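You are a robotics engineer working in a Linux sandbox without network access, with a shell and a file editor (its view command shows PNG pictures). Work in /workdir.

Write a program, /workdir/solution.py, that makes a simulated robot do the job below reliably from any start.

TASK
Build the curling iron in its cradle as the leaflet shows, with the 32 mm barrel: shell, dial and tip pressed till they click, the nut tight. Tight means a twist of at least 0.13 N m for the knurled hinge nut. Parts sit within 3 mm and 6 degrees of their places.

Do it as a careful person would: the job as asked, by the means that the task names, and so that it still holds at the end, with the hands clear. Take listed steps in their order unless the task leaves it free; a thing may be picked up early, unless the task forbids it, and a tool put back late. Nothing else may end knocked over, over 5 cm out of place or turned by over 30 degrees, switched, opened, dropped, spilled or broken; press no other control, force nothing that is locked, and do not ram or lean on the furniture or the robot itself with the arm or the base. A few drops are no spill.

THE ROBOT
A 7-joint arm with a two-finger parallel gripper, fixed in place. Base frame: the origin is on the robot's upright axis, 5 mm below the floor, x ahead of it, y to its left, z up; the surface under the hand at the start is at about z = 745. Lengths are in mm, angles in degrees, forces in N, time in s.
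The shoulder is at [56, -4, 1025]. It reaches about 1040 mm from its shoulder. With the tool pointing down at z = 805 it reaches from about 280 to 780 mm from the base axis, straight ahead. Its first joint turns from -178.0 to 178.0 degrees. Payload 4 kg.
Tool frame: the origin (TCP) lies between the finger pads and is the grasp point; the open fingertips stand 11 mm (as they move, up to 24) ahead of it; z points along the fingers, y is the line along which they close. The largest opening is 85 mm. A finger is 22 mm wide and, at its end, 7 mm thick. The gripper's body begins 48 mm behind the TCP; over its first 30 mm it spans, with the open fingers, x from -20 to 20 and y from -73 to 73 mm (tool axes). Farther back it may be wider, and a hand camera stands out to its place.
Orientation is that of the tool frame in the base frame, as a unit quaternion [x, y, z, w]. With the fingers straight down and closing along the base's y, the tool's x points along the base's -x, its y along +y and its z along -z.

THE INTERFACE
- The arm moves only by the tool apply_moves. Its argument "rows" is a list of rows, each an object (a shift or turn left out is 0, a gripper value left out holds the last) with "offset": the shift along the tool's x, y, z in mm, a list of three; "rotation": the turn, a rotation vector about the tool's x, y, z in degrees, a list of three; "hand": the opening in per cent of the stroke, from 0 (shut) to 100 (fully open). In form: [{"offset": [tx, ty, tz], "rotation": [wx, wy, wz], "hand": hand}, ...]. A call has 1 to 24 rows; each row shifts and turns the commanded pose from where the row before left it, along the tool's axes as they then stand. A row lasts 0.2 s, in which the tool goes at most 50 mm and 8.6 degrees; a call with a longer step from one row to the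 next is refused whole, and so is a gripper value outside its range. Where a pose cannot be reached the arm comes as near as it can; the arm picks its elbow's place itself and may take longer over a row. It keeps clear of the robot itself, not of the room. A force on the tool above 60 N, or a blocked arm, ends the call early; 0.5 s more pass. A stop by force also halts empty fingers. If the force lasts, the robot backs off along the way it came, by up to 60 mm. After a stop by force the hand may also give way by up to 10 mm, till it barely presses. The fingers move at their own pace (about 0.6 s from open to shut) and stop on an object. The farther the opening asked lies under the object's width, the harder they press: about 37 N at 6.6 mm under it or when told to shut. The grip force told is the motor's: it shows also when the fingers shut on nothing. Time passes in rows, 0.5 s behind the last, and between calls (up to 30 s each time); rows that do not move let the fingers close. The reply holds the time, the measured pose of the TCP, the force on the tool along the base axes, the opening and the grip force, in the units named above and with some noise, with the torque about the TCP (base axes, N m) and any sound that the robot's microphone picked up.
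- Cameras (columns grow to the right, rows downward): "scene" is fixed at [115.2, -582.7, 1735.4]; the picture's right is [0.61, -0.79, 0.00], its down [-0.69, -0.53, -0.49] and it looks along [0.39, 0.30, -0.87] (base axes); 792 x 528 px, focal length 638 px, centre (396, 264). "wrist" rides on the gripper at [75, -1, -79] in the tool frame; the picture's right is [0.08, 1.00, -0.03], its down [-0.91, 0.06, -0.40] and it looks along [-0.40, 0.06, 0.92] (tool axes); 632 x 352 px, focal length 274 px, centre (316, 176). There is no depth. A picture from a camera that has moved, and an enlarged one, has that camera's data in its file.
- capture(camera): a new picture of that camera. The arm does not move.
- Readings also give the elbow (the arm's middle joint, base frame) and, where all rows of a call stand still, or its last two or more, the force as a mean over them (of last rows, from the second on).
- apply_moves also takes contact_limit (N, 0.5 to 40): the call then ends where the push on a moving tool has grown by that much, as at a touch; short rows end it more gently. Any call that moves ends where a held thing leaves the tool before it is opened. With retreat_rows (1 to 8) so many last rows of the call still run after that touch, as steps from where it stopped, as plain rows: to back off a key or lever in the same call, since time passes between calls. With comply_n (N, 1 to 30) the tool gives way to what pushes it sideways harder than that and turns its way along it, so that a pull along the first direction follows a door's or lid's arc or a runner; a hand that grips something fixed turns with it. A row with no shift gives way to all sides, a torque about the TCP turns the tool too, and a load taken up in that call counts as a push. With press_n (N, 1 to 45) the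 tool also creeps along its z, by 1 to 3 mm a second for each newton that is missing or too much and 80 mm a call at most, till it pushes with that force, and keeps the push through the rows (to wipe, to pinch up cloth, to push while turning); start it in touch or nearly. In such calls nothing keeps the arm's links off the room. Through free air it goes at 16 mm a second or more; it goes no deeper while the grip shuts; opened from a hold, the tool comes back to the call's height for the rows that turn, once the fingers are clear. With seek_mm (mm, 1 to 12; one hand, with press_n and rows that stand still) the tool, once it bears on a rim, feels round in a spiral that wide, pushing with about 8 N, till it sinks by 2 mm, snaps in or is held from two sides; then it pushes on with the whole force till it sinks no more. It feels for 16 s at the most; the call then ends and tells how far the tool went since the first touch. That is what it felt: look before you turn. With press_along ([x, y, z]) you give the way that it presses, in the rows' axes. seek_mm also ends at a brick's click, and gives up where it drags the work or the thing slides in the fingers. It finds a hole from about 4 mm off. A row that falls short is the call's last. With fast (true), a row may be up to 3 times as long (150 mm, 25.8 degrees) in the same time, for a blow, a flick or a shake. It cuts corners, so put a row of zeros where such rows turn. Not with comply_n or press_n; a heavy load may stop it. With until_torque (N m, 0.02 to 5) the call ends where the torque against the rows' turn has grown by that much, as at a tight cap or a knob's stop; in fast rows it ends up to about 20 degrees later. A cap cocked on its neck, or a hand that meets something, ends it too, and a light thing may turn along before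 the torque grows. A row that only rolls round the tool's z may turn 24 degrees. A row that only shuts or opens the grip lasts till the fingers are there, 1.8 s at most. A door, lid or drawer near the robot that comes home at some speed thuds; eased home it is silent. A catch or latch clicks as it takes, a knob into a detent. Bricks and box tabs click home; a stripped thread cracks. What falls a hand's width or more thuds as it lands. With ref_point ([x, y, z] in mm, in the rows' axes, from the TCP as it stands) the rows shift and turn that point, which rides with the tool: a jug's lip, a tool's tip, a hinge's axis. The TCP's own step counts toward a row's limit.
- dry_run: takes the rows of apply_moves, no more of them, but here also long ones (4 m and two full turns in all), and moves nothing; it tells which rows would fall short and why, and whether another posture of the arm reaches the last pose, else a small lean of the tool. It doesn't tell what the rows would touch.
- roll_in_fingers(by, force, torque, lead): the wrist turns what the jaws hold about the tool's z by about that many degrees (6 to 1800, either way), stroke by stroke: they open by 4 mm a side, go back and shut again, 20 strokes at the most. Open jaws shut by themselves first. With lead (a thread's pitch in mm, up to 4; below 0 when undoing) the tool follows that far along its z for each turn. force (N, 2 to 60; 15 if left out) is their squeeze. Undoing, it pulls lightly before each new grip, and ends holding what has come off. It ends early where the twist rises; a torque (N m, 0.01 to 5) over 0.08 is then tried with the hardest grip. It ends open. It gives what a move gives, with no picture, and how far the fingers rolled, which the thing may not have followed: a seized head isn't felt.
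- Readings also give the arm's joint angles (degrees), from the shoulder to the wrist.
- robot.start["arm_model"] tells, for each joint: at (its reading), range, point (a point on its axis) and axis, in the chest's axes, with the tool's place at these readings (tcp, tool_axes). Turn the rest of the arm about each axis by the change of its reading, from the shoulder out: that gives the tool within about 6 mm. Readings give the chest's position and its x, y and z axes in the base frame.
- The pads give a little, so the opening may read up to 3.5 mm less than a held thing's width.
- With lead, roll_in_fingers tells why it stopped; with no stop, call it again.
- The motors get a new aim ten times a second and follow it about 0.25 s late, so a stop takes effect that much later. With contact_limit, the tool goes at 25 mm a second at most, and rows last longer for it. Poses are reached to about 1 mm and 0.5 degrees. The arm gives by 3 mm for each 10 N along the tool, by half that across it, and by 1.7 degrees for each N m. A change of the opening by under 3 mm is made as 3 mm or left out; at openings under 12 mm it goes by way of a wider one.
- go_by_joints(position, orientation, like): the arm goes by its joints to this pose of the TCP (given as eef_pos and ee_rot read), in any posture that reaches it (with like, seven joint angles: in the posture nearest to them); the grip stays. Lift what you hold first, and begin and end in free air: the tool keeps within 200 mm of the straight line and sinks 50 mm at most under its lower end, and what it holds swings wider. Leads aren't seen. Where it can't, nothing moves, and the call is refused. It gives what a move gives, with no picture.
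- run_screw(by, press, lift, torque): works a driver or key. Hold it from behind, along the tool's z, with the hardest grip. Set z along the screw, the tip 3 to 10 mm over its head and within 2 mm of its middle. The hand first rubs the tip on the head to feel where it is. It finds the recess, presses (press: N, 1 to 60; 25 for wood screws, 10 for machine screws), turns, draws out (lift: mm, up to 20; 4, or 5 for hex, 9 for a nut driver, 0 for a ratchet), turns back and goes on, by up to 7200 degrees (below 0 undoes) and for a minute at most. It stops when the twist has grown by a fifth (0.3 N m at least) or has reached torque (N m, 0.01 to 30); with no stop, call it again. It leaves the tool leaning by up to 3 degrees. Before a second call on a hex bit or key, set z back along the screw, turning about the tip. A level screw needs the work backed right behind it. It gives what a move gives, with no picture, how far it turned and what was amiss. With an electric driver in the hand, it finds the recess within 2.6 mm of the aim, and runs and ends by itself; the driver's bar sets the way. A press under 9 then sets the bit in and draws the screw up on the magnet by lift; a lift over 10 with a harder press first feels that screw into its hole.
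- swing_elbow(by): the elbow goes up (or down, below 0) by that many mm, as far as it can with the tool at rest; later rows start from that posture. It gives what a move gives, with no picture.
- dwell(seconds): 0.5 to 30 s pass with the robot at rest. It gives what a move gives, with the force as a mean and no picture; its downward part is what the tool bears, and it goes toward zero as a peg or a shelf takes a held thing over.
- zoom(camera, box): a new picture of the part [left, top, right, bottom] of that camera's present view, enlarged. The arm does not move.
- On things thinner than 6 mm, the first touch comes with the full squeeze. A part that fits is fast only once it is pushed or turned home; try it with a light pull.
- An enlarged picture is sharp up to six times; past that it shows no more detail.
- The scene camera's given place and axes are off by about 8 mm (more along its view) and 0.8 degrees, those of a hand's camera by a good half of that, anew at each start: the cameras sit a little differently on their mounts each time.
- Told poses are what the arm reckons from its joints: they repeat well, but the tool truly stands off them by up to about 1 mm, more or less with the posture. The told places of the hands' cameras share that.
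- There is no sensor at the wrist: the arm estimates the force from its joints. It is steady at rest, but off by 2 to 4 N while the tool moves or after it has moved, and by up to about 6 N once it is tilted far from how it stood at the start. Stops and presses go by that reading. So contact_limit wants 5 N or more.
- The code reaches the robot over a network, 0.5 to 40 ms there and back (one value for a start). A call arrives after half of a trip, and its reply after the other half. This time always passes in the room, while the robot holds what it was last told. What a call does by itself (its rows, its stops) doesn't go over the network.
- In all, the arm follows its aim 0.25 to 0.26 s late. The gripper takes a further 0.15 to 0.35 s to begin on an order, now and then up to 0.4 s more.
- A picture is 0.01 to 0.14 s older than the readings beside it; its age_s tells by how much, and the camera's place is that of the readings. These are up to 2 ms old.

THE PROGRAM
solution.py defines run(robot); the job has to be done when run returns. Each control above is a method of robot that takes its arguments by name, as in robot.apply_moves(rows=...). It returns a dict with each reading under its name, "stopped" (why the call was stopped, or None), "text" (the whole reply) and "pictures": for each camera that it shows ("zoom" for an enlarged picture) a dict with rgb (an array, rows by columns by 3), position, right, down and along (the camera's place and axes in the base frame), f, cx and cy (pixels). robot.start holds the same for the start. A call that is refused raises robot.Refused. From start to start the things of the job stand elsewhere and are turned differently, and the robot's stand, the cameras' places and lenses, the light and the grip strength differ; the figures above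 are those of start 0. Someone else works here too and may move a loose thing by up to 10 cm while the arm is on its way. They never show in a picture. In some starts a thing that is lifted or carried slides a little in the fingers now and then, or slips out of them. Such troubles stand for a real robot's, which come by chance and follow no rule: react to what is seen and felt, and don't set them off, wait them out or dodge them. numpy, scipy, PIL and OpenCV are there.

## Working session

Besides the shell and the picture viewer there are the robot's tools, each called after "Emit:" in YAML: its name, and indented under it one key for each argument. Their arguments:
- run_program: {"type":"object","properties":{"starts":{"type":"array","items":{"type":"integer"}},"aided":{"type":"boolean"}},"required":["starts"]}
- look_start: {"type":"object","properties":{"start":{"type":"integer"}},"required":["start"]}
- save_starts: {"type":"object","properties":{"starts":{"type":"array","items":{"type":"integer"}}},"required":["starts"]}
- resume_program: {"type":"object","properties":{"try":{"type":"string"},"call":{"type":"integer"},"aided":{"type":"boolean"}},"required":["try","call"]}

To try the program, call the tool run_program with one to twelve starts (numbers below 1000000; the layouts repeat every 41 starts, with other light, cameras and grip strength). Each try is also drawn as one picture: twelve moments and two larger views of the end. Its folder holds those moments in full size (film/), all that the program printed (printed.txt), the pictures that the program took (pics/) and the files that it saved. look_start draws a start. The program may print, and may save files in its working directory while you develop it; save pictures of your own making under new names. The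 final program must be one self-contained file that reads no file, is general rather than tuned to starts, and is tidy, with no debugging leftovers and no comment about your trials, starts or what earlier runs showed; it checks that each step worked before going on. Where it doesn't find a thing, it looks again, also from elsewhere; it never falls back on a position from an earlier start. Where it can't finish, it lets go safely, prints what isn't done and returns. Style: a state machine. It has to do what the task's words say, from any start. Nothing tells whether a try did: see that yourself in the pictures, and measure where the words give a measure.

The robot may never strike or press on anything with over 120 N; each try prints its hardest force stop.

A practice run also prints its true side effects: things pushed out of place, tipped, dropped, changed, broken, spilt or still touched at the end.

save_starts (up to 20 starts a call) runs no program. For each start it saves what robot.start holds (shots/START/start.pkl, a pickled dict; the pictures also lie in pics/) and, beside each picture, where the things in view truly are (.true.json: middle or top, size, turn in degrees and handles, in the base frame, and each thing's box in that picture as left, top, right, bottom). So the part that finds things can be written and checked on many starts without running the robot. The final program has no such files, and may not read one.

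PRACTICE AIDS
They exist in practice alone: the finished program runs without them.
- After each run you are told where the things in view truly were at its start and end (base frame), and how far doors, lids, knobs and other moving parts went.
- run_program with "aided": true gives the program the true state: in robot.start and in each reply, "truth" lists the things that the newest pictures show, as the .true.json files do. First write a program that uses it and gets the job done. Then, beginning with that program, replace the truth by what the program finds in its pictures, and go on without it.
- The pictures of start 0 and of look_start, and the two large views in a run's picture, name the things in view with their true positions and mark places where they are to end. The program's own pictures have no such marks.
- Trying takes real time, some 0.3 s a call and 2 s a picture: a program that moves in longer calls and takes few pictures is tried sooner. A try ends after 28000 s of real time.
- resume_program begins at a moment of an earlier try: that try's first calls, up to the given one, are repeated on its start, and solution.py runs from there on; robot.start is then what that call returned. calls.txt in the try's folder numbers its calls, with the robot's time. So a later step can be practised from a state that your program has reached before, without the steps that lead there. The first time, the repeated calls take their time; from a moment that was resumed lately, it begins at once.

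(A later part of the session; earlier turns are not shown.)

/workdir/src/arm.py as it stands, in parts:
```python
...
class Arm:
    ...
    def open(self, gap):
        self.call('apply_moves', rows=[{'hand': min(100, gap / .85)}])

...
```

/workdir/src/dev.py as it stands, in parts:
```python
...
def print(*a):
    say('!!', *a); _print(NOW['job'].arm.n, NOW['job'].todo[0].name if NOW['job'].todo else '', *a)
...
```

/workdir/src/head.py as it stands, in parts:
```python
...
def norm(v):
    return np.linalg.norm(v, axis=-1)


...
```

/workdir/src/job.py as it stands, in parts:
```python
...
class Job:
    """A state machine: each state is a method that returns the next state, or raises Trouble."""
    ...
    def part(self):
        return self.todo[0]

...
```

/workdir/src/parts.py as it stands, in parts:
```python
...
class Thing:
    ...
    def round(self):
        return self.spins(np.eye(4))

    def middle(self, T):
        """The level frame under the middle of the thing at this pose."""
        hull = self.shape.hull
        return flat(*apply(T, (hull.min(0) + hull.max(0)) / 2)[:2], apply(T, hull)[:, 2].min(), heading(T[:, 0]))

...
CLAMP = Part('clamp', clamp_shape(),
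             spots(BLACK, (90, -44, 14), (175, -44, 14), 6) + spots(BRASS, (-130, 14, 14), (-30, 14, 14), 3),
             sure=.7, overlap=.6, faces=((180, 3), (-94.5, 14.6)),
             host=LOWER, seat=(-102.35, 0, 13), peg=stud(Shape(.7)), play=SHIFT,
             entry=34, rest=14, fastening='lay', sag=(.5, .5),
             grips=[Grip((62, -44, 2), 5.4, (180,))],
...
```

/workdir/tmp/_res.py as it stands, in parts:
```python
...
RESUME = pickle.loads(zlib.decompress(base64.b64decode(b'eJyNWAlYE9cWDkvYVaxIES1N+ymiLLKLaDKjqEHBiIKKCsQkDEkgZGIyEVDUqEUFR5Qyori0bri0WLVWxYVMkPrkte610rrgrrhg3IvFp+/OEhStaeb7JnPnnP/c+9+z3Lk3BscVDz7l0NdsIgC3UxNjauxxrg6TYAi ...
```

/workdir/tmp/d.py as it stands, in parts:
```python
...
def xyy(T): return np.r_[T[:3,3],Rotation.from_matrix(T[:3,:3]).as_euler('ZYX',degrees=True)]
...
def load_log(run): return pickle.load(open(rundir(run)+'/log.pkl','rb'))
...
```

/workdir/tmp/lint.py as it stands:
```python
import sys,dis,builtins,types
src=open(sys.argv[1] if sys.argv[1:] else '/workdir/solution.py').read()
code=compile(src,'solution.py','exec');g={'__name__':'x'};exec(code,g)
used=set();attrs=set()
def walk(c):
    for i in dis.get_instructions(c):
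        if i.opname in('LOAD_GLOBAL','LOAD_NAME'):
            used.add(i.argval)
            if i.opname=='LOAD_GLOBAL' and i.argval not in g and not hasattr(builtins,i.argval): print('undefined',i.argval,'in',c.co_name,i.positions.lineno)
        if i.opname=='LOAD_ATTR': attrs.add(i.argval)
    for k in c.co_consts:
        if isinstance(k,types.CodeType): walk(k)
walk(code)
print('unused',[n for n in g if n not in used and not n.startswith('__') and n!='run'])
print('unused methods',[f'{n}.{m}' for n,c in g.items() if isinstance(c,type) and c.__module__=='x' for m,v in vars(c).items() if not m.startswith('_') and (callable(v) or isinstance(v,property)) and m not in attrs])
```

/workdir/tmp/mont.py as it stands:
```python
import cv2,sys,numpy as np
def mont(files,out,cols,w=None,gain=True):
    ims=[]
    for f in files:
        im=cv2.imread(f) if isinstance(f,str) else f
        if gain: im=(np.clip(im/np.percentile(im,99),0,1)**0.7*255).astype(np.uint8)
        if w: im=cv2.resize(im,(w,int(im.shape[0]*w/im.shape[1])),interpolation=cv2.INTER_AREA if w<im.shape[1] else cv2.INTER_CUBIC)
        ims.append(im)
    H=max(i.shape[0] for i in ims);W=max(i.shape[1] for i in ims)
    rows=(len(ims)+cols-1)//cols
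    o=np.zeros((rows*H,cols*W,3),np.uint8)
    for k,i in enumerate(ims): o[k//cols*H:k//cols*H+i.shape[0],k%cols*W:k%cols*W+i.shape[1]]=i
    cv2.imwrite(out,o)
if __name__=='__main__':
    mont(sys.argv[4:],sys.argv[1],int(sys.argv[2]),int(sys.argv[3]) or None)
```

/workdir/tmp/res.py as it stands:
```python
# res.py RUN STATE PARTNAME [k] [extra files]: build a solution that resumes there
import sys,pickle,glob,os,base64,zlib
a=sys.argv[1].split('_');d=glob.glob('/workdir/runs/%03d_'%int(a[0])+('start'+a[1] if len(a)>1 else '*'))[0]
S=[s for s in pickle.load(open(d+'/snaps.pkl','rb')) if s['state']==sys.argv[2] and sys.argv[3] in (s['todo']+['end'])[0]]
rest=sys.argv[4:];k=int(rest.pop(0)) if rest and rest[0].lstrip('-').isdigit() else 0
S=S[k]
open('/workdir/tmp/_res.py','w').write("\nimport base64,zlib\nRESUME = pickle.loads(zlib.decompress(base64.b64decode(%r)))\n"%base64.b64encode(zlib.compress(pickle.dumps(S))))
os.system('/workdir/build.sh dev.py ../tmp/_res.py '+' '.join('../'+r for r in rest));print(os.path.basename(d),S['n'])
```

```bash
cd /workdir && cat > tmp/x25.py <<'E'

_ap = Job.approach
def approach(self):
    return _ap(self) if self.part.name == RESUME['todo'][0] else None
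Job.approach = approach
E
grep -E "TAKE|locate|sight " runs/086_start2/log.txt | cut -c1-110; python3 tmp/res.py 083_4 look_for_part clamp tmp/x25.py
```

```text
   #0 locate clamp 2 0.13 [-1.37  0.12  0.    0.   -0.    0.1 ]
   #1 locate clamp 2 0.54 [ -2.87 -28.74  26.26 179.84   3.56  -4.71]
   #2 locate clamp 2 0.32 [-1.88  1.56 -0.   -0.   -0.    1.28]
   #3 locate clamp 2 0.92 [ 0.1   0.58  0.12 -0.01  0.   -0.18]
   #4 sight clamp 3 0.87 [-1.5  -0.   -0.   -0.03 -0.   -0.58]
   #5 sight clamp 3 0.92 [ 0.74 -1.32 -0.    0.04  0.    0.67]
736 t886 cpu5 TAKE clamp polar [516.  -4. 768. -95.  -3.  40.] final False opening 14 width 5.63014495752126
   #6 locate clamp 1 0.42 [-4.26 -1.71  0.01 -0.   -0.    0.2 ]
   #7 locate clamp 2 0.26 [-5.66 -4.33  0.01 -0.    0.    1.5 ]
   #8 locate clamp 2 0.27 [-6.16 -1.01 -0.01 -0.   -0.   -1.59]
   #9 locate clamp 2 0.29 [-5.13  1.66  0.28 -0.04 -0.   -0.84]
   #10 locate clamp 2 0.44 [ 3.91  5.72 -0.22 -0.01  0.   -0.18]
   #11 locate clamp 2 0.29 [-0.83  1.46  0.04  0.05 -0.    0.9 ]
   #12 locate clamp 2 0.94 [ 0.04  0.17  0.04 -0.   -0.01 -0.  ]
   #13 sight clamp 3 0.93 [-1.32  0.41 -0.81 -0.02 -0.07 -0.01]
   #14 sight clamp 3 0.89 [-0.06  0.   -0.49 -0.04 -0.17 -0.01]
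794 t955 cpu18 TAKE clamp polar [557. -15. 787. -40. -26.  30.] final False opening 14 width 5.591490625093218
   #15 locate clamp 2 0.92 [ 0.49 -0.14 -0.05  0.    0.   -0.22]
   #16 sight clamp 3 0.91 [ 0.47  0.14 -0.2   0.    0.    0.19]
   #17 sight clamp 3 0.93 [ 0.09  0.44 -0.08  0.    0.   -0.01]
838 t1012 cpu22 TAKE clamp polar [ 526.  -33.  764. -142.   -0.    0.] final True opening 19 width 5.4
083_start4 732
```

Emit:
resume_program:
  try: "083_start4"
  call: 732
  aided: true

```text
start 4: the program ran to its end; ended at 1142 s after 229 calls; force stops 0; side effects: none; picture: runs/087_start4/film.png
truly, at the start (base frame, mm): lower handle shell middle [323.0, -603.0, 763.0], turned -107.0 degrees; medium barrel middle [516.0, -159.0, 755.0], turned 48.0 degrees; control board middle [190.0, -719.0, 756.0], turned 68.0 degrees; cord swivel middle [125.0, -641.0, 747.0], turned -130.0 degrees; power button middle [499.0, 23.0, 748.0], turned 180.0 degrees; iron clamp middle [164.0, -348.0, 752.0], turned 55.0 degrees; upper handle shell middle [226.0, -796.0, 747.0], turned -117.0 degrees; heat dial middle [86.0, -689.0, 746.0], turned -33.0 degrees; knurled hinge nut middle [237.0, -361.0, 746.0], turned 161.0 degrees; cool tip middle [362.0, -68.0, 754.0], turned 176.0 degrees
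truly, at the end (base frame, mm): lower handle shell middle [293.0, -488.0, 780.0], turned -130.0 degrees; medium barrel middle [387.0, -379.0, 773.0], turned -168.0 degrees; control board middle [285.0, -498.0, 781.0], turned -130.0 degrees; cord swivel middle [230.0, -563.0, 772.0], turned -130.0 degrees; power button middle [266.0, -521.0, 785.0], turned 168.0 degrees; iron clamp middle [323.0, -427.0, 782.0], turned -131.0 degrees; upper handle shell middle [284.0, -499.0, 781.0], turned -131.0 degrees; heat dial middle [304.0, -475.0, 797.0], turned -130.0 degrees; knurled hinge nut middle [237.0, -368.0, 746.0], turned 168.0 degrees; cool tip middle [362.0, -68.0, 754.0], turned 176.0 degrees; leaflet middle [578.0, -607.0, 871.0], turned -132.0 degrees; thin barrel middle [420.0, -111.0, 753.0], turned 40.0 degrees; thick barrel middle [600.0, -247.0, 758.0], turned 73.0 degrees
961 nut Not done: nut, tip.
cpu 28
```

```bash
cd /workdir && python3 tmp/res.py 083_5 look_for_part clamp tmp/x25.py
```

```text
083_start5 762
```

Emit:
resume_program:
  try: "083_start5"
  call: 762
  aided: true

```text
start 5: the program ran to its end; ended at 2020 s after 1082 calls; force stops 0; side effects: none; picture: runs/088_start5/film.png
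truly, at the start (base frame, mm): lower handle shell middle [279.0, -845.0, 769.0], turned 38.0 degrees; medium barrel middle [534.0, -82.0, 762.0], turned 61.0 degrees; control board middle [110.0, -596.0, 763.0], turned -124.0 degrees; cord swivel middle [-12.0, -763.0, 754.0], turned 26.0 degrees; power button middle [383.0, -101.0, 754.0], turned -63.0 degrees; iron clamp middle [237.0, -378.0, 758.0], turned 76.0 degrees; upper handle shell middle [176.0, -684.0, 753.0], turned -165.0 degrees; heat dial middle [21.0, -549.0, 752.0], turned -152.0 degrees; knurled hinge nut middle [370.0, -194.0, 752.0], turned -9.0 degrees; cool tip middle [351.0, -5.0, 760.0], turned 169.0 degrees
truly, at the end (base frame, mm): lower handle shell middle [349.0, -457.0, 786.0], turned -122.0 degrees; medium barrel middle [425.0, -334.0, 779.0], turned -122.0 degrees; cord swivel middle [296.0, -541.0, 778.0], turned -122.0 degrees; power button middle [326.0, -495.0, 791.0], turned 1.0 degrees; iron clamp middle [285.0, -394.0, 759.0], turned 51.0 degrees; upper handle shell middle [341.0, -469.0, 788.0], turned -122.0 degrees; heat dial middle [357.0, -444.0, 803.0], turned -122.0 degrees; knurled hinge nut middle [370.0, -194.0, 752.0], turned -9.0 degrees; cool tip middle [351.0, -5.0, 760.0], turned 169.0 degrees; leaflet middle [641.0, -498.0, 878.0], turned -129.0 degrees
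989 clamp approach: the clamp is no longer where it was
1203 clamp approach: the clamp is no longer where it was
1412 clamp approach: the clamp cannot be reached
1629 clamp approach: the clamp cannot be reached
1842 clamp approach: the clamp cannot be reached
1844 clamp Not done: clamp, nut, tip.
cpu 265
```

```bash
cd /workdir && python3 tmp/res.py 083_6 look_for_part clamp tmp/x25.py
```

```text
083_start6 598
```

Emit:
resume_program:
  try: "083_start6"
  call: 598
  aided: true

```text
start 6: the program ran to its end; ended at 962 s after 188 calls; force stops 0; side effects: none; picture: runs/089_start6/film.png
truly, at the start (base frame, mm): lower handle shell middle [532.0, -698.0, 764.0], turned 114.0 degrees; medium barrel middle [534.0, 119.0, 756.0], turned 85.0 degrees; control board middle [281.0, -638.0, 757.0], turned -119.0 degrees; cord swivel middle [368.0, -529.0, 748.0], turned 135.0 degrees; power button middle [462.0, -595.0, 749.0], turned -21.0 degrees; iron clamp middle [295.0, -104.0, 753.0], turned -83.0 degrees; upper handle shell middle [271.0, -378.0, 748.0], turned 70.0 degrees; heat dial middle [357.0, 84.0, 747.0], turned 56.0 degrees; knurled hinge nut middle [368.0, 286.0, 747.0], turned 33.0 degrees; cool tip middle [446.0, 271.0, 755.0], turned 167.0 degrees; leaflet middle [646.0, -366.0, 872.0], turned -118.0 degrees; thin barrel middle [439.0, 68.0, 754.0], turned 103.0 degrees; thick barrel middle [621.0, 38.0, 759.0], turned 46.0 degrees
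truly, at the end (base frame, mm): lower handle shell middle [458.0, -295.0, 781.0], turned -105.0 degrees; medium barrel middle [495.0, -156.0, 774.0], turned -108.0 degrees; cord swivel middle [433.0, -391.0, 773.0], turned -105.0 degrees; power button middle [447.0, -337.0, 786.0], turned -125.0 degrees; iron clamp middle [459.0, -228.0, 783.0], turned -105.0 degrees; upper handle shell middle [455.0, -309.0, 782.0], turned -105.0 degrees; heat dial middle [462.0, -279.0, 798.0], turned -105.0 degrees; knurled hinge nut middle [368.0, 286.0, 747.0], turned 33.0 degrees; cool tip middle [446.0, 271.0, 755.0], turned 167.0 degrees; leaflet middle [646.0, -366.0, 872.0], turned -118.0 degrees; thin barrel middle [439.0, 68.0, 754.0], turned 103.0 degrees; thick barrel middle [621.0, 38.0, 759.0], turned 46.0 degrees
786 nut Not done: nut, tip.
cpu 21
```

```bash
cd /workdir; python3 - <<'E'
exec(open('/workdir/tmp/d.py').read())
L=load_log('088_5');tr=[t for e in L for t in e['truth'] or [] if 'clamp' in t['name']][-1];print(tr)
for i,e in enumerate(L[:60]):
    if e['name']=='clamp' and (e['share']>.6 or norm(CLAMP.middle(e['T'])[:2,3]-tr['centre'][:2])<12): print(i,e['tag'],'%.2f'%e['share'],xyy(e['T']),round(norm(CLAMP.middle(e['T'])[:2,3]-tr['centre'][:2])))
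E
```

```text
{'name': 'iron clamp', 'centre': [285.0, -394.0, 759.0], 'size': [320.0, 72.0, 27.0], 'yaw': 51.0, 'tilt': 166, 'foot_top_z': [734.0, 785.0]}
3 locate 0.66 [ 283.53 -420.47  770.65   50.24    3.    180.  ] 2
11 locate 0.62 [ 408.79 -408.47  752.85 -121.2    -0.     -0.  ] 101
21 locate 0.73 [ 283.44 -422.56  771.06   50.4     3.    180.  ] 1
29 locate 0.88 [ 393.83 -413.83  764.54   60.39   14.6   -94.5 ] 110
30 locate 0.62 [ 393.29 -386.72  764.57 -134.66   14.6   -94.5 ] 102
33 locate 0.96 [ 384.64 -431.41  764.52   58.66   14.6   -94.5 ] 102
34 locate 0.61 [ 408.79 -421.19  752.96 -121.95   -0.      0.  ] 104
35 locate 0.73 [ 406.81 -354.2   764.58 -122.82   14.6   -94.5 ] 120
45 sight 0.66 [ 283.48 -420.54  771.1    50.18    3.    180.  ] 2
49 locate 0.76 [ 287.43 -418.05  771.13   50.5     3.    180.  ] 5
57 locate 0.60 [ 451.39 -347.23  752.91 -121.84   -0.      0.  ] 144
```

```bash
cd /workdir && ls && cat build.sh && wc -l src/*.py && tail -20 src/head.py
```

```text
build.sh
data
old
pics
runs
shots
solution.py
src
src_bak1
src_bak10
src_bak2
src_bak3
src_bak4
src_bak5
src_bak6
src_bak7
src_bak8
src_bak9
start0
tmp
#!/bin/sh
cd /workdir/src && cat head.py vision.py models.py find.py parts.py arm.py plan.py job.py "$@" > ../solution.py
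   222 src/arm.py
    93 src/dev.py
   173 src/find.py
   100 src/head.py
   683 src/job.py
   148 src/models.py
   160 src/parts.py
   209 src/plan.py
   343 src/vision.py
  2131 total
    return np.degrees(np.arctan2(norm(np.cross(a, b)), a @ b))


def tilt(T):
    return angle(T[:3, 2], Z)


def tipping(a, b):
    """The rotation vector of the least turn from the direction a to the direction b."""
    axis = np.cross(a, b)
    return axis * angle(a, b) / max(norm(axis), 1e-9)


def norm(v):
    return np.linalg.norm(v, axis=-1)


def unit(v):
    return np.array(v) / norm(v)
```

```bash
cd /workdir && ./build.sh && python3 tmp/lint.py; awk 'length>120' solution.py; wc solution.py
```

```text
unused []
unused methods ['Job.twist', 'Job.press', 'Job.lay', 'Job.screw']
 2038 12835 99719 solution.py
```

```bash
cd /workdir && cat src/head.py src/vision.py
```

```text
"""Builds a curling iron in its cradle, part by part, in the order of the leaflet.

Lengths are in mm, angles in degrees, forces in N. A pose is a 4 x 4 matrix.
"""
from collections import namedtuple
from dataclasses import dataclass
from functools import cached_property, lru_cache
from itertools import chain, cycle, product

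import cv2
import numpy as np
from scipy.optimize import least_squares
from scipy.spatial.transform import Rotation

# ---------------------------------------------------------------- poses

X, Y, Z = np.eye(3)


def rot(vector):
    return cv2.Rodrigues(np.radians(np.array(vector, float)))[0]


def rotvec(R):
    return Rotation.from_matrix(R).as_rotvec(degrees=True)


def pose(position=(0, 0, 0), R=np.eye(3)):
    T = np.eye(4)
    T[:3, 3], T[:3, :3] = position, R
    return T


def flat(x=0, y=0, z=0, yaw=0):
    return pose((x, y, z), rot(yaw * Z))


def down(position, yaw, pitch=0, roll=0):
    """A tool pose with the fingers down and the camera's side toward the yaw."""
    return pose(position, rot(yaw * Z) @ rot(180 * X) @ rot(pitch * Y) @ rot(roll * X))


def inv(T):
    return pose(-T[:3, :3].T @ T[:3, 3], T[:3, :3].T)


def apply(T, points):
    return np.asarray(points, float) @ T[:3, :3].T + T[:3, 3]


def raised(T, height):
    return flat(z=height) @ T


def moved(T, frame, d):
    """T shifted and turned by the six numbers d along and about the frame's axes."""
    T = frame @ pose(d[:3], rot(d[3:])) @ inv(frame) @ T
    U, _, V = np.linalg.svd(T[:3, :3])
    return pose(T[:3, 3], U @ V)


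def change(A, B, frame=None):
    """The six numbers that move A onto B, along and about the frame's axes."""
    frame = A if frame is None else frame
    D = inv(frame) @ B @ inv(A) @ frame
    return np.r_[D[:3, 3], rotvec(D[:3, :3])]


def straight(A, B, step, turn=8):
    """Poses from A to B, no more than a step and a turn apart."""
    d = change(A, B)
    n = max(1, int(np.ceil(norm(d[:3]) / step)), int(np.ceil(norm(d[3:]) / turn)))
    return [moved(A, A, d * (i + 1) / n) for i in range(n)]


def heading(vector):
    return np.degrees(np.arctan2(vector[1], vector[0]))


def angle(a, b):
    return np.degrees(np.arctan2(norm(np.cross(a, b)), a @ b))


def tilt(T):
    return angle(T[:3, 2], Z)


def tipping(a, b):
    """The rotation vector of the least turn from the direction a to the direction b."""
    axis = np.cross(a, b)
    return axis * angle(a, b) / max(norm(axis), 1e-9)


def norm(v):
    return np.linalg.norm(v, axis=-1)


def unit(v):
    return np.array(v) / norm(v)


# ---------------------------------------------------------------- shapes

class Shape:
    """A rigid thing as convex solids with their edges, for matching against pictures."""

    def __init__(self, spacing=2.0):
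        self.spacing = spacing
        self.solids, self.cones, self.corners = [], [], []
        self.points, self.tangents, self.sides = [], [], []
        self.ready = False

    def _edge(self, a, b, n1, n2):
        length = norm(b - a)
        if length > 1.4:
            n = max(1, int(length / self.spacing + .37))
            self.points += list(a + np.outer((np.arange(n) + .5) / n, b - a))
            self.tangents += [(b - a) / length] * n
            self.sides += [(n1, n2)] * n

    def prism(self, outline, lo, hi, axis=2, at=np.eye(4), edges=True):
        """A convex outline, drawn out from lo to hi along one axis."""
        ends = [apply(at, np.insert(np.array(outline, float), axis, h, 1)) for h in (lo, hi)]
        up, middle = at[:3, axis], ends[0].mean(0)
        normals = np.cross(np.roll(ends[0], -1, 0) - ends[0], up)
        normals /= norm(normals)[:, None]
        normals *= np.sign((ends[0][0] - middle) @ normals[0])
        planes = [np.r_[n, n @ p] for n, p in zip(normals, ends[0])]
        self.solids.append(np.array(planes + [np.r_[-up, -up @ ends[0][0]], np.r_[up, up @ ends[1][0]]]))
        self.corners += [*ends[0], *ends[1]]
        for i in range(len(normals) if edges else 0):
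            self._edge(ends[0][i], ends[1][i], normals[i], normals[i - 1])
            for end, n in zip(ends, (-up, up)):
                self._edge(end[i - 1], end[i], normals[i - 1], n)
        return self

    def box(self, x0, x1, y0, y1, z0, z1, **more):
        x0, x1, y0, y1 = *sorted((x0, x1)), *sorted((y0, y1))
        return self.prism([(x0, y0), (x1, y0), (x1, y1), (x0, y1)], z0, z1, **more)

    def ring(self, centre, axis, radius):
        """A circle that shows on a surface, such as the rim of a hole."""
        u, v = across(np.array(axis, float))
        n = max(12, int(2 * np.pi * radius / self.spacing + .37))
        for a in np.arange(n) * 2 * np.pi / n:
            self.points.append(np.array(centre) + radius * (np.cos(a) * u + np.sin(a) * v))
            self.tangents.append(np.cos(a) * v - np.sin(a) * u)
            self.sides.append((np.zeros(3), np.zeros(3)))
        return self

    def line(self, *points):
        """A chain of edges that show on a surface."""
            self._edge(np.array(a, float), np.array(b, float), np.zeros(3), np.zeros(3))
        return self

    def mark(self, x0, x1, y0, y1, z):
        return self.line((x0, y0, z), (x1, y0, z), (x1, y1, z), (x0, y1, z), (x0, y0, z))

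    def lathe(self, origin, axis, profile, rims=True):
        """A turned solid; the profile lists (distance along the axis, radius)."""
        origin, axis = np.array(origin, float), np.array(axis, float) / norm(axis)
        u, v = across(axis)
        a = np.arange(12) * np.pi / 6
        radial = np.outer(np.cos(a), u) + np.outer(np.sin(a), v)
        for (h0, r0), (h1, r1) in zip(profile, profile[1:]):
            if h1 > h0:
                normals = radial * (h1 - h0) + axis * (r0 - r1)
                normals /= norm(normals)[:, None]
                foot = origin + h0 * axis
                offsets = np.sum(normals * (foot + .965 * r0 * radial), 1)
                caps = [np.r_[-axis, -axis @ foot], np.r_[axis, axis @ foot + h1 - h0]]
                self.solids.append(np.vstack([np.c_[normals, offsets], caps]))
                self.cones.append((origin, axis, h0, r0, h1, r1))
        for h, r in profile:
            self.corners += list(origin + h * axis + r * radial)
            if rims:
                self.ring(origin + h * axis, axis, r)
        return self

    def rod(self, a, b, radius):
        d = np.subtract(b, a)
        return self.lathe(a, d, [(0, radius), (norm(d), radius)], rims=False)

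    def _finish(self):
        """Pack the solids, and drop edges that lie in a flat joint of two of them."""
        self.planes = np.tile([0., 0, 0, 1e6], (len(self.solids), max(map(len, self.solids)), 1))
        for slot, planes in zip(self.planes, self.solids):
            slot[:len(planes)] = planes
        self.corners, self.ready = np.array(self.corners), True
        self.points, self.tangents = np.reshape(self.points, (-1, 3)), np.reshape(self.tangents, (-1, 3))
        n1, n2 = np.reshape(self.sides, (-1, 2, 3)).transpose(1, 0, 2)
        lean = np.sum(n1 * n2, 1)[:, None]
        back1, back2 = n2 - lean * n1, n1 - lean * n2
        beyond = [self.distance(self.points + .2 * d) < 0 for d in (back1 - .5 * n1, back2 - .5 * n2, n1 + n2)]
        self.keep = ~((beyond[0] ^ beyond[1]) & ~beyond[2]) & (lean[:, 0] < .9)

    @property
    def hull(self):
        """The corners of all solids."""
        if not self.ready:
            self._finish()
        return self.corners

    @cached_property
    def cloud(self):
        """Points on all corners and along the edges."""
        return np.vstack([self.hull, self.edges(1e4 * (Z + .01))[0][::3]])

    def distance(self, P):
        """How far these points lie outside the shape, at least; below 0 they lie inside."""
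        if not self.ready:
            self._finish()
        beyond = P @ self.planes[..., :3].reshape(-1, 3).T - self.planes[..., 3].ravel()
        return beyond.reshape(len(P), *self.planes.shape[:2]).max(2).min(1)

    def section(self, centre):
        """Points that fill the shape's section across x, round this centre."""
        grid = centre + np.mgrid[:1, -20:20:.5, -20:20:.5].reshape(3, -1).T
        return grid[self.distance(grid) < .25]

    def hides(self, P, eye):
        """Which of these points the shape hides from the eye, all in its frame. A solid round the eye hides none."""
        if not self.ready:
            self._finish()
        N = self.planes[..., :3].reshape(-1, 3).astype(np.float32)
        room = (self.planes[..., 3].ravel() - .12 - N @ eye).astype(np.float32)
        rate = (P - eye).astype(np.float32) @ N.T
        rate[rate == 0] = 1e-9
        t = (room / rate).reshape(len(P), *self.planes.shape[:2])
        leaving = (rate > 0).reshape(t.shape)
        entry = np.where(leaving, 0, t).max(2)
        return ((entry > 0) & (entry < np.where(leaving, t, 1).min(2))).any(1)

    def edges(self, eye):
        """Points and directions of all sharp edges and of the outlines seen from the eye."""
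        if not self.ready:
            self._finish()
        P, D = [self.points[self.keep]], [self.tangents[self.keep]]
        for origin, axis, h0, r0, h1, r1 in self.cones:
            h = (eye - origin) @ axis
            u = eye - origin - h * axis
            c = (r0 + (r1 - r0) * (h - h0) / (h1 - h0)) / max(norm(u), 1e-6)
            if abs(c) < .95:
                u /= norm(u)
                n = max(1, int((h1 - h0) / self.spacing + .37))
                for side in (-1, 1):
                    w = c * u + side * np.sqrt(1 - c * c) * np.cross(axis, u)
                    a, b = origin + h0 * axis + r0 * w, origin + h1 * axis + r1 * w
                    P.append(a + np.outer((np.arange(n) + .5) / n, b - a))
                    D.append(np.tile((b - a) / norm(b - a), (n, 1)))
        return np.vstack(P), np.vstack(D)


def across(axis):
    u = np.cross(axis, (1, 0, 0) if abs(axis[0]) < .8 else (0, 1, 0))
    u /= norm(u)
    return u, np.cross(axis, u)


# ---------------------------------------------------------------- pictures and matching

def camera_of(picture):
    axes = np.array([picture['right'], picture['down'], picture['along']]).T
    return pose(picture['position'], Rotation.from_matrix(axes).as_matrix())


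class Shot:
    """A picture with its camera; `hiders` lists (shape, pose) of what may stand in the way."""

    def __init__(self, picture, fix=np.eye(4), hiders=()):
        self.rgb = np.asarray(picture['rgb'])
        self.told = camera_of(picture)
        self.cam = self.told @ fix
        self.f, self.centre = picture['f'], np.array([picture['cx'], picture['cy']]) - .5
        self.size = np.array(self.rgb.shape[1::-1])
        self.hiders = list(hiders)

    def project(self, P):
        Q = apply(inv(self.cam), P)
        return self.centre + self.f * Q[..., :2] / np.maximum(Q[..., 2:], 1)

    def shows(self, P, margin=3):
        uv = self.project(P)
        seen = (uv > margin).all(1) & (uv < self.size - 1 - margin).all(1)
        for shape, T in self.hiders:
            seen[seen] = ~shape.hides(apply(inv(T), P[seen]), apply(inv(T), self.cam[:3, 3]))
        return seen

    def sample(self, uv, blur):
        """The colours at these pixels, in the picture blurred by so many pixels."""
        where = np.float32(uv).reshape(-1, *uv.shape[-2:])
        picture = cv2.GaussianBlur(np.float32(self.rgb), (0, 0), blur)
        found = cv2.remap(picture, where, None, cv2.INTER_LINEAR, borderMode=cv2.BORDER_REPLICATE)
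        return found.reshape(*uv.shape[:-1], 3)


class Edges:
    """The visible edge points of a shape in one shot, and the contrast found across each of them.

    Offsets are in mm at the point's distance. `grad` is the offset's change for a shift of the point.
    """

    def __init__(self, shot, shape, T, reach, most=600):
        eye = apply(inv(T), shot.cam[:3, 3])
        P, D = shape.edges(eye)
        index = np.flatnonzero(shot.shows(apply(T, P)))
        index = index[::max(1, len(index) // (2 * most))]
        index = index[~shape.hides(P[index], eye)]
        ray = P[index] - eye
        index = index[norm(np.cross(ray, D[index])) > .2 * norm(ray)]
        self.index, self.n = index, len(index)
        self.P, D = apply(T, P[index]), D[index] @ T[:3, :3].T
        self.uv = shot.project(self.P)
        along = shot.project(self.P + .1 * D) - self.uv
        along /= norm(along)[:, None]
        self.normal = along[:, ::-1] * (1, -1)
        Q = apply(inv(shot.cam), self.P)
        self.grad = np.c_[self.normal, -np.sum(self.normal * Q[:, :2], 1) / Q[:, 2]] @ shot.cam[:3, :3].T
        self.scale = shot.f / Q[:, 2]
        self.pixel = 1 / np.median(self.scale) if self.n else 1.
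        self.step = max(self.pixel / 2, reach / 24)
        self.half = int(np.ceil(max(reach, 5 * self.pixel) / self.step)) + 2
        self.rise = self.contrast = np.zeros((self.n, 2 * self.half + 1), np.float32)
        if self.n:
            s = np.arange(-self.half - 1, self.half + 2) * self.step
            uv = self.uv[:, None] + (self.normal * self.scale[:, None])[:, None] * s[:, None]
            blur = max(.5, .7 * self.step / self.pixel)
            side_by_side = [uv + k * max(1, blur) * along[:, None] for k in (-2.4, -1.2, 0, 1.2, 2.4)]
            line = shot.sample(np.array(side_by_side), blur).mean(0)
            self.rise = norm(line[:, 2:] - line[:, :-2]) / np.sqrt(line[:, 1:-1].mean(2) + 15)
            self.contrast = self.rise / max(2.5 * np.percentile(self.rise, 30), .12)

    def jacobian(self, frame):
        """Offsets per mm and per degree of the shape's motion along and about the frame's axes."""
        turn = np.cross(self.P - frame[:3, 3], self.grad) * np.pi / 180
        return np.c_[self.grad @ frame[:3, :3], turn @ frame[:3, :3]]

    def peaks(self):
        """The contrast where it stands out from its surroundings, scaled to 0..1."""
        around = cv2.blur(self.contrast, (9, 1), borderType=cv2.BORDER_REPLICATE)
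        return np.maximum(self.contrast - around, 0) / (self.contrast + 1.5)

    def nearest(self, expected, width):
        """The best edge near each point's expected offset: its offset, its weight, and if it plainly lies there."""
        c = self.contrast
        left, mid, right = c[:, :-2], c[:, 1:-1], c[:, 2:]
        top = (mid >= left) & (mid > right) & (mid > 1)
        fraction = .5 * (left - right) / np.where(top, left - 2 * mid + right, -1e9)
        offset = (np.arange(1 - self.half, self.half) + fraction) * self.step
        worth = top * mid / (mid + 3) * np.exp(-.5 * ((offset - np.reshape(expected, (-1, 1))) / width) ** 2)
        best = np.arange(self.n), worth.argmax(1)
        plain = (worth[best] > .2) & (self.rise[:, 1:-1][best] > .33)
        return offset[best], worth[best], plain & (abs(offset[best] - expected) < .28 + 1.2 * self.pixel)


def search(shots, shape, T, ranges, frame=None):
    """The pose, within the six ranges about the frame's axes, at which most edges are met."""
    frame = T if frame is None else frame
    ranges = np.array(ranges, float)
    lever = np.r_[1, 1, 1, [norm(np.ptp(shape.hull, axis=0)) / 2 * np.pi / 180] * 3]
    reach = min(norm((ranges * lever)[:3]) + (ranges * lever)[3:].max(), 30)
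    sets = [e for e in (Edges(s, shape, T, reach, 400 // len(shots)) for s in shots) if e.n]
    if not sets:
        return T
    step = 1.3 * np.mean([e.step for e in sets])
    while np.prod(2 * np.ceil(ranges * lever / step) + 1) > 30000:
        step *= 1.1
    axes = [np.linspace(-r, r, 2 * int(np.ceil(r * k / step)) + 1) for r, k in zip(ranges, lever)]
    grid = np.stack(np.meshgrid(*axes), -1).reshape(-1, 6).astype(np.float32)
    total = np.zeros(len(grid))
    for e in sets:
        worth = cv2.GaussianBlur(e.peaks(), (7, 1), .5 * step / e.step)
        worth[:, [0, -1]] = 0
        for row, J in zip(worth, (e.jacobian(frame) / e.step).astype(np.float32)):
            total += row.take((grid @ J + e.half + .5).astype(np.int32), mode='clip')
    return moved(T, frame, grid[total.argmax()].astype(float))


Fit = namedtuple('Fit', 'pose share count information')


def refine(shots, shape, T, free, frame=None, prior=None, widths=(1.2, .6, .3)):
    """Pull the pose onto the nearest edges. `free` tells how far it may stray from the prior on each axis.

    Gives the pose, the share of the edge points that were met, their count, and how firmly they hold it.
    """
    frame = T if frame is None else frame
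    prior = T if prior is None else prior
    H = hold = np.diag(1 / np.maximum(free, 1e-4) ** 2)
    for width in widths:
        sets = [e for e in (Edges(s, shape, T, 3 * width + 1) for s in shots) if e.n]
        if sum(e.n for e in sets) < 8:
            return Fit(T, 0., 0, hold)
        off, d = change(prior, T, frame), np.zeros(6)
        for _ in range(5):
            H, g, met = hold.copy(), -hold @ off, []
            for e in sets:
                J = e.jacobian(frame)
                offset, worth, there = e.nearest(J @ d, max(width, 1.3 * e.pixel))
                weight = worth / (.3 + e.pixel) ** 2
                H += (J.T * weight) @ J
                g += (J.T * weight) @ offset
                met.append(there)
            d = np.linalg.solve(H, g)
        T, met = moved(T, frame, d), np.concatenate(met)
    return Fit(T, met.mean(), len(met), H)


def fit_alone(shot, shape, T):
    """The fit of a level thing in one shot, whose camera may be well off its given place."""
    fit = Fit(T, 0, 0, None)
    for reach in (2, 7, 16, 4):
        if fit.share < .93:
            start = search([shot], shape, T if reach > 4 else fit.pose, reach * np.array([1, 1, 1, 0, 0, .1]))
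            fit = max(refine([shot], shape, start, (9, 9, 9, 1, 1, 1), T), fit, key=lambda fit: fit.share)
    return fit


def calibrate(shots, shape, T, fix):
    """How the camera truly sits on the hand, from shots of one level thing taken from all sides.

    Gives the thing's pose, the camera's correction and the share of the shots that agree with both.
    """
    def misfit(v):
        true = moved(T, T, np.r_[v[6:9], 0, 0, v[9]])
        rows = [weight @ change(fit.pose, moved(true, shot.cam, -v[:6]), T)
                for shot, fit, weight in zip(shots, fits, weights)]
        return np.r_[np.ravel(rows), (change(np.eye(4), fix) + v[:6]) / (6, 6, 6, .6, .6, .6)]

    for _ in range(9):
        for shot in shots:
            shot.cam = shot.told @ fix
        fits = [fit_alone(shot, shape, T) for shot in shots]
        best = max(fit.share for fit in fits)
        spreads = [np.linalg.inv(fit.information) + np.diag(np.repeat([.3, .03], 3) * 1e3 ** (best - fit.share)) ** 2
                   for fit in fits]
        weights = [np.linalg.cholesky(np.linalg.inv(spread)).T for spread in spreads]
        v = least_squares(misfit, np.zeros(10), loss='soft_l1', f_scale=2).x
        T, fix = moved(T, T, np.r_[v[6:9], 0, 0, v[9]]), fix @ pose(v[:3], rot(v[3:6]))
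        if norm(v) < .5:
            break
    return T, fix, np.mean([fit.share > .6 and norm((fit.pose - T)[:3, 3]) < 2.5 for fit in fits])
```

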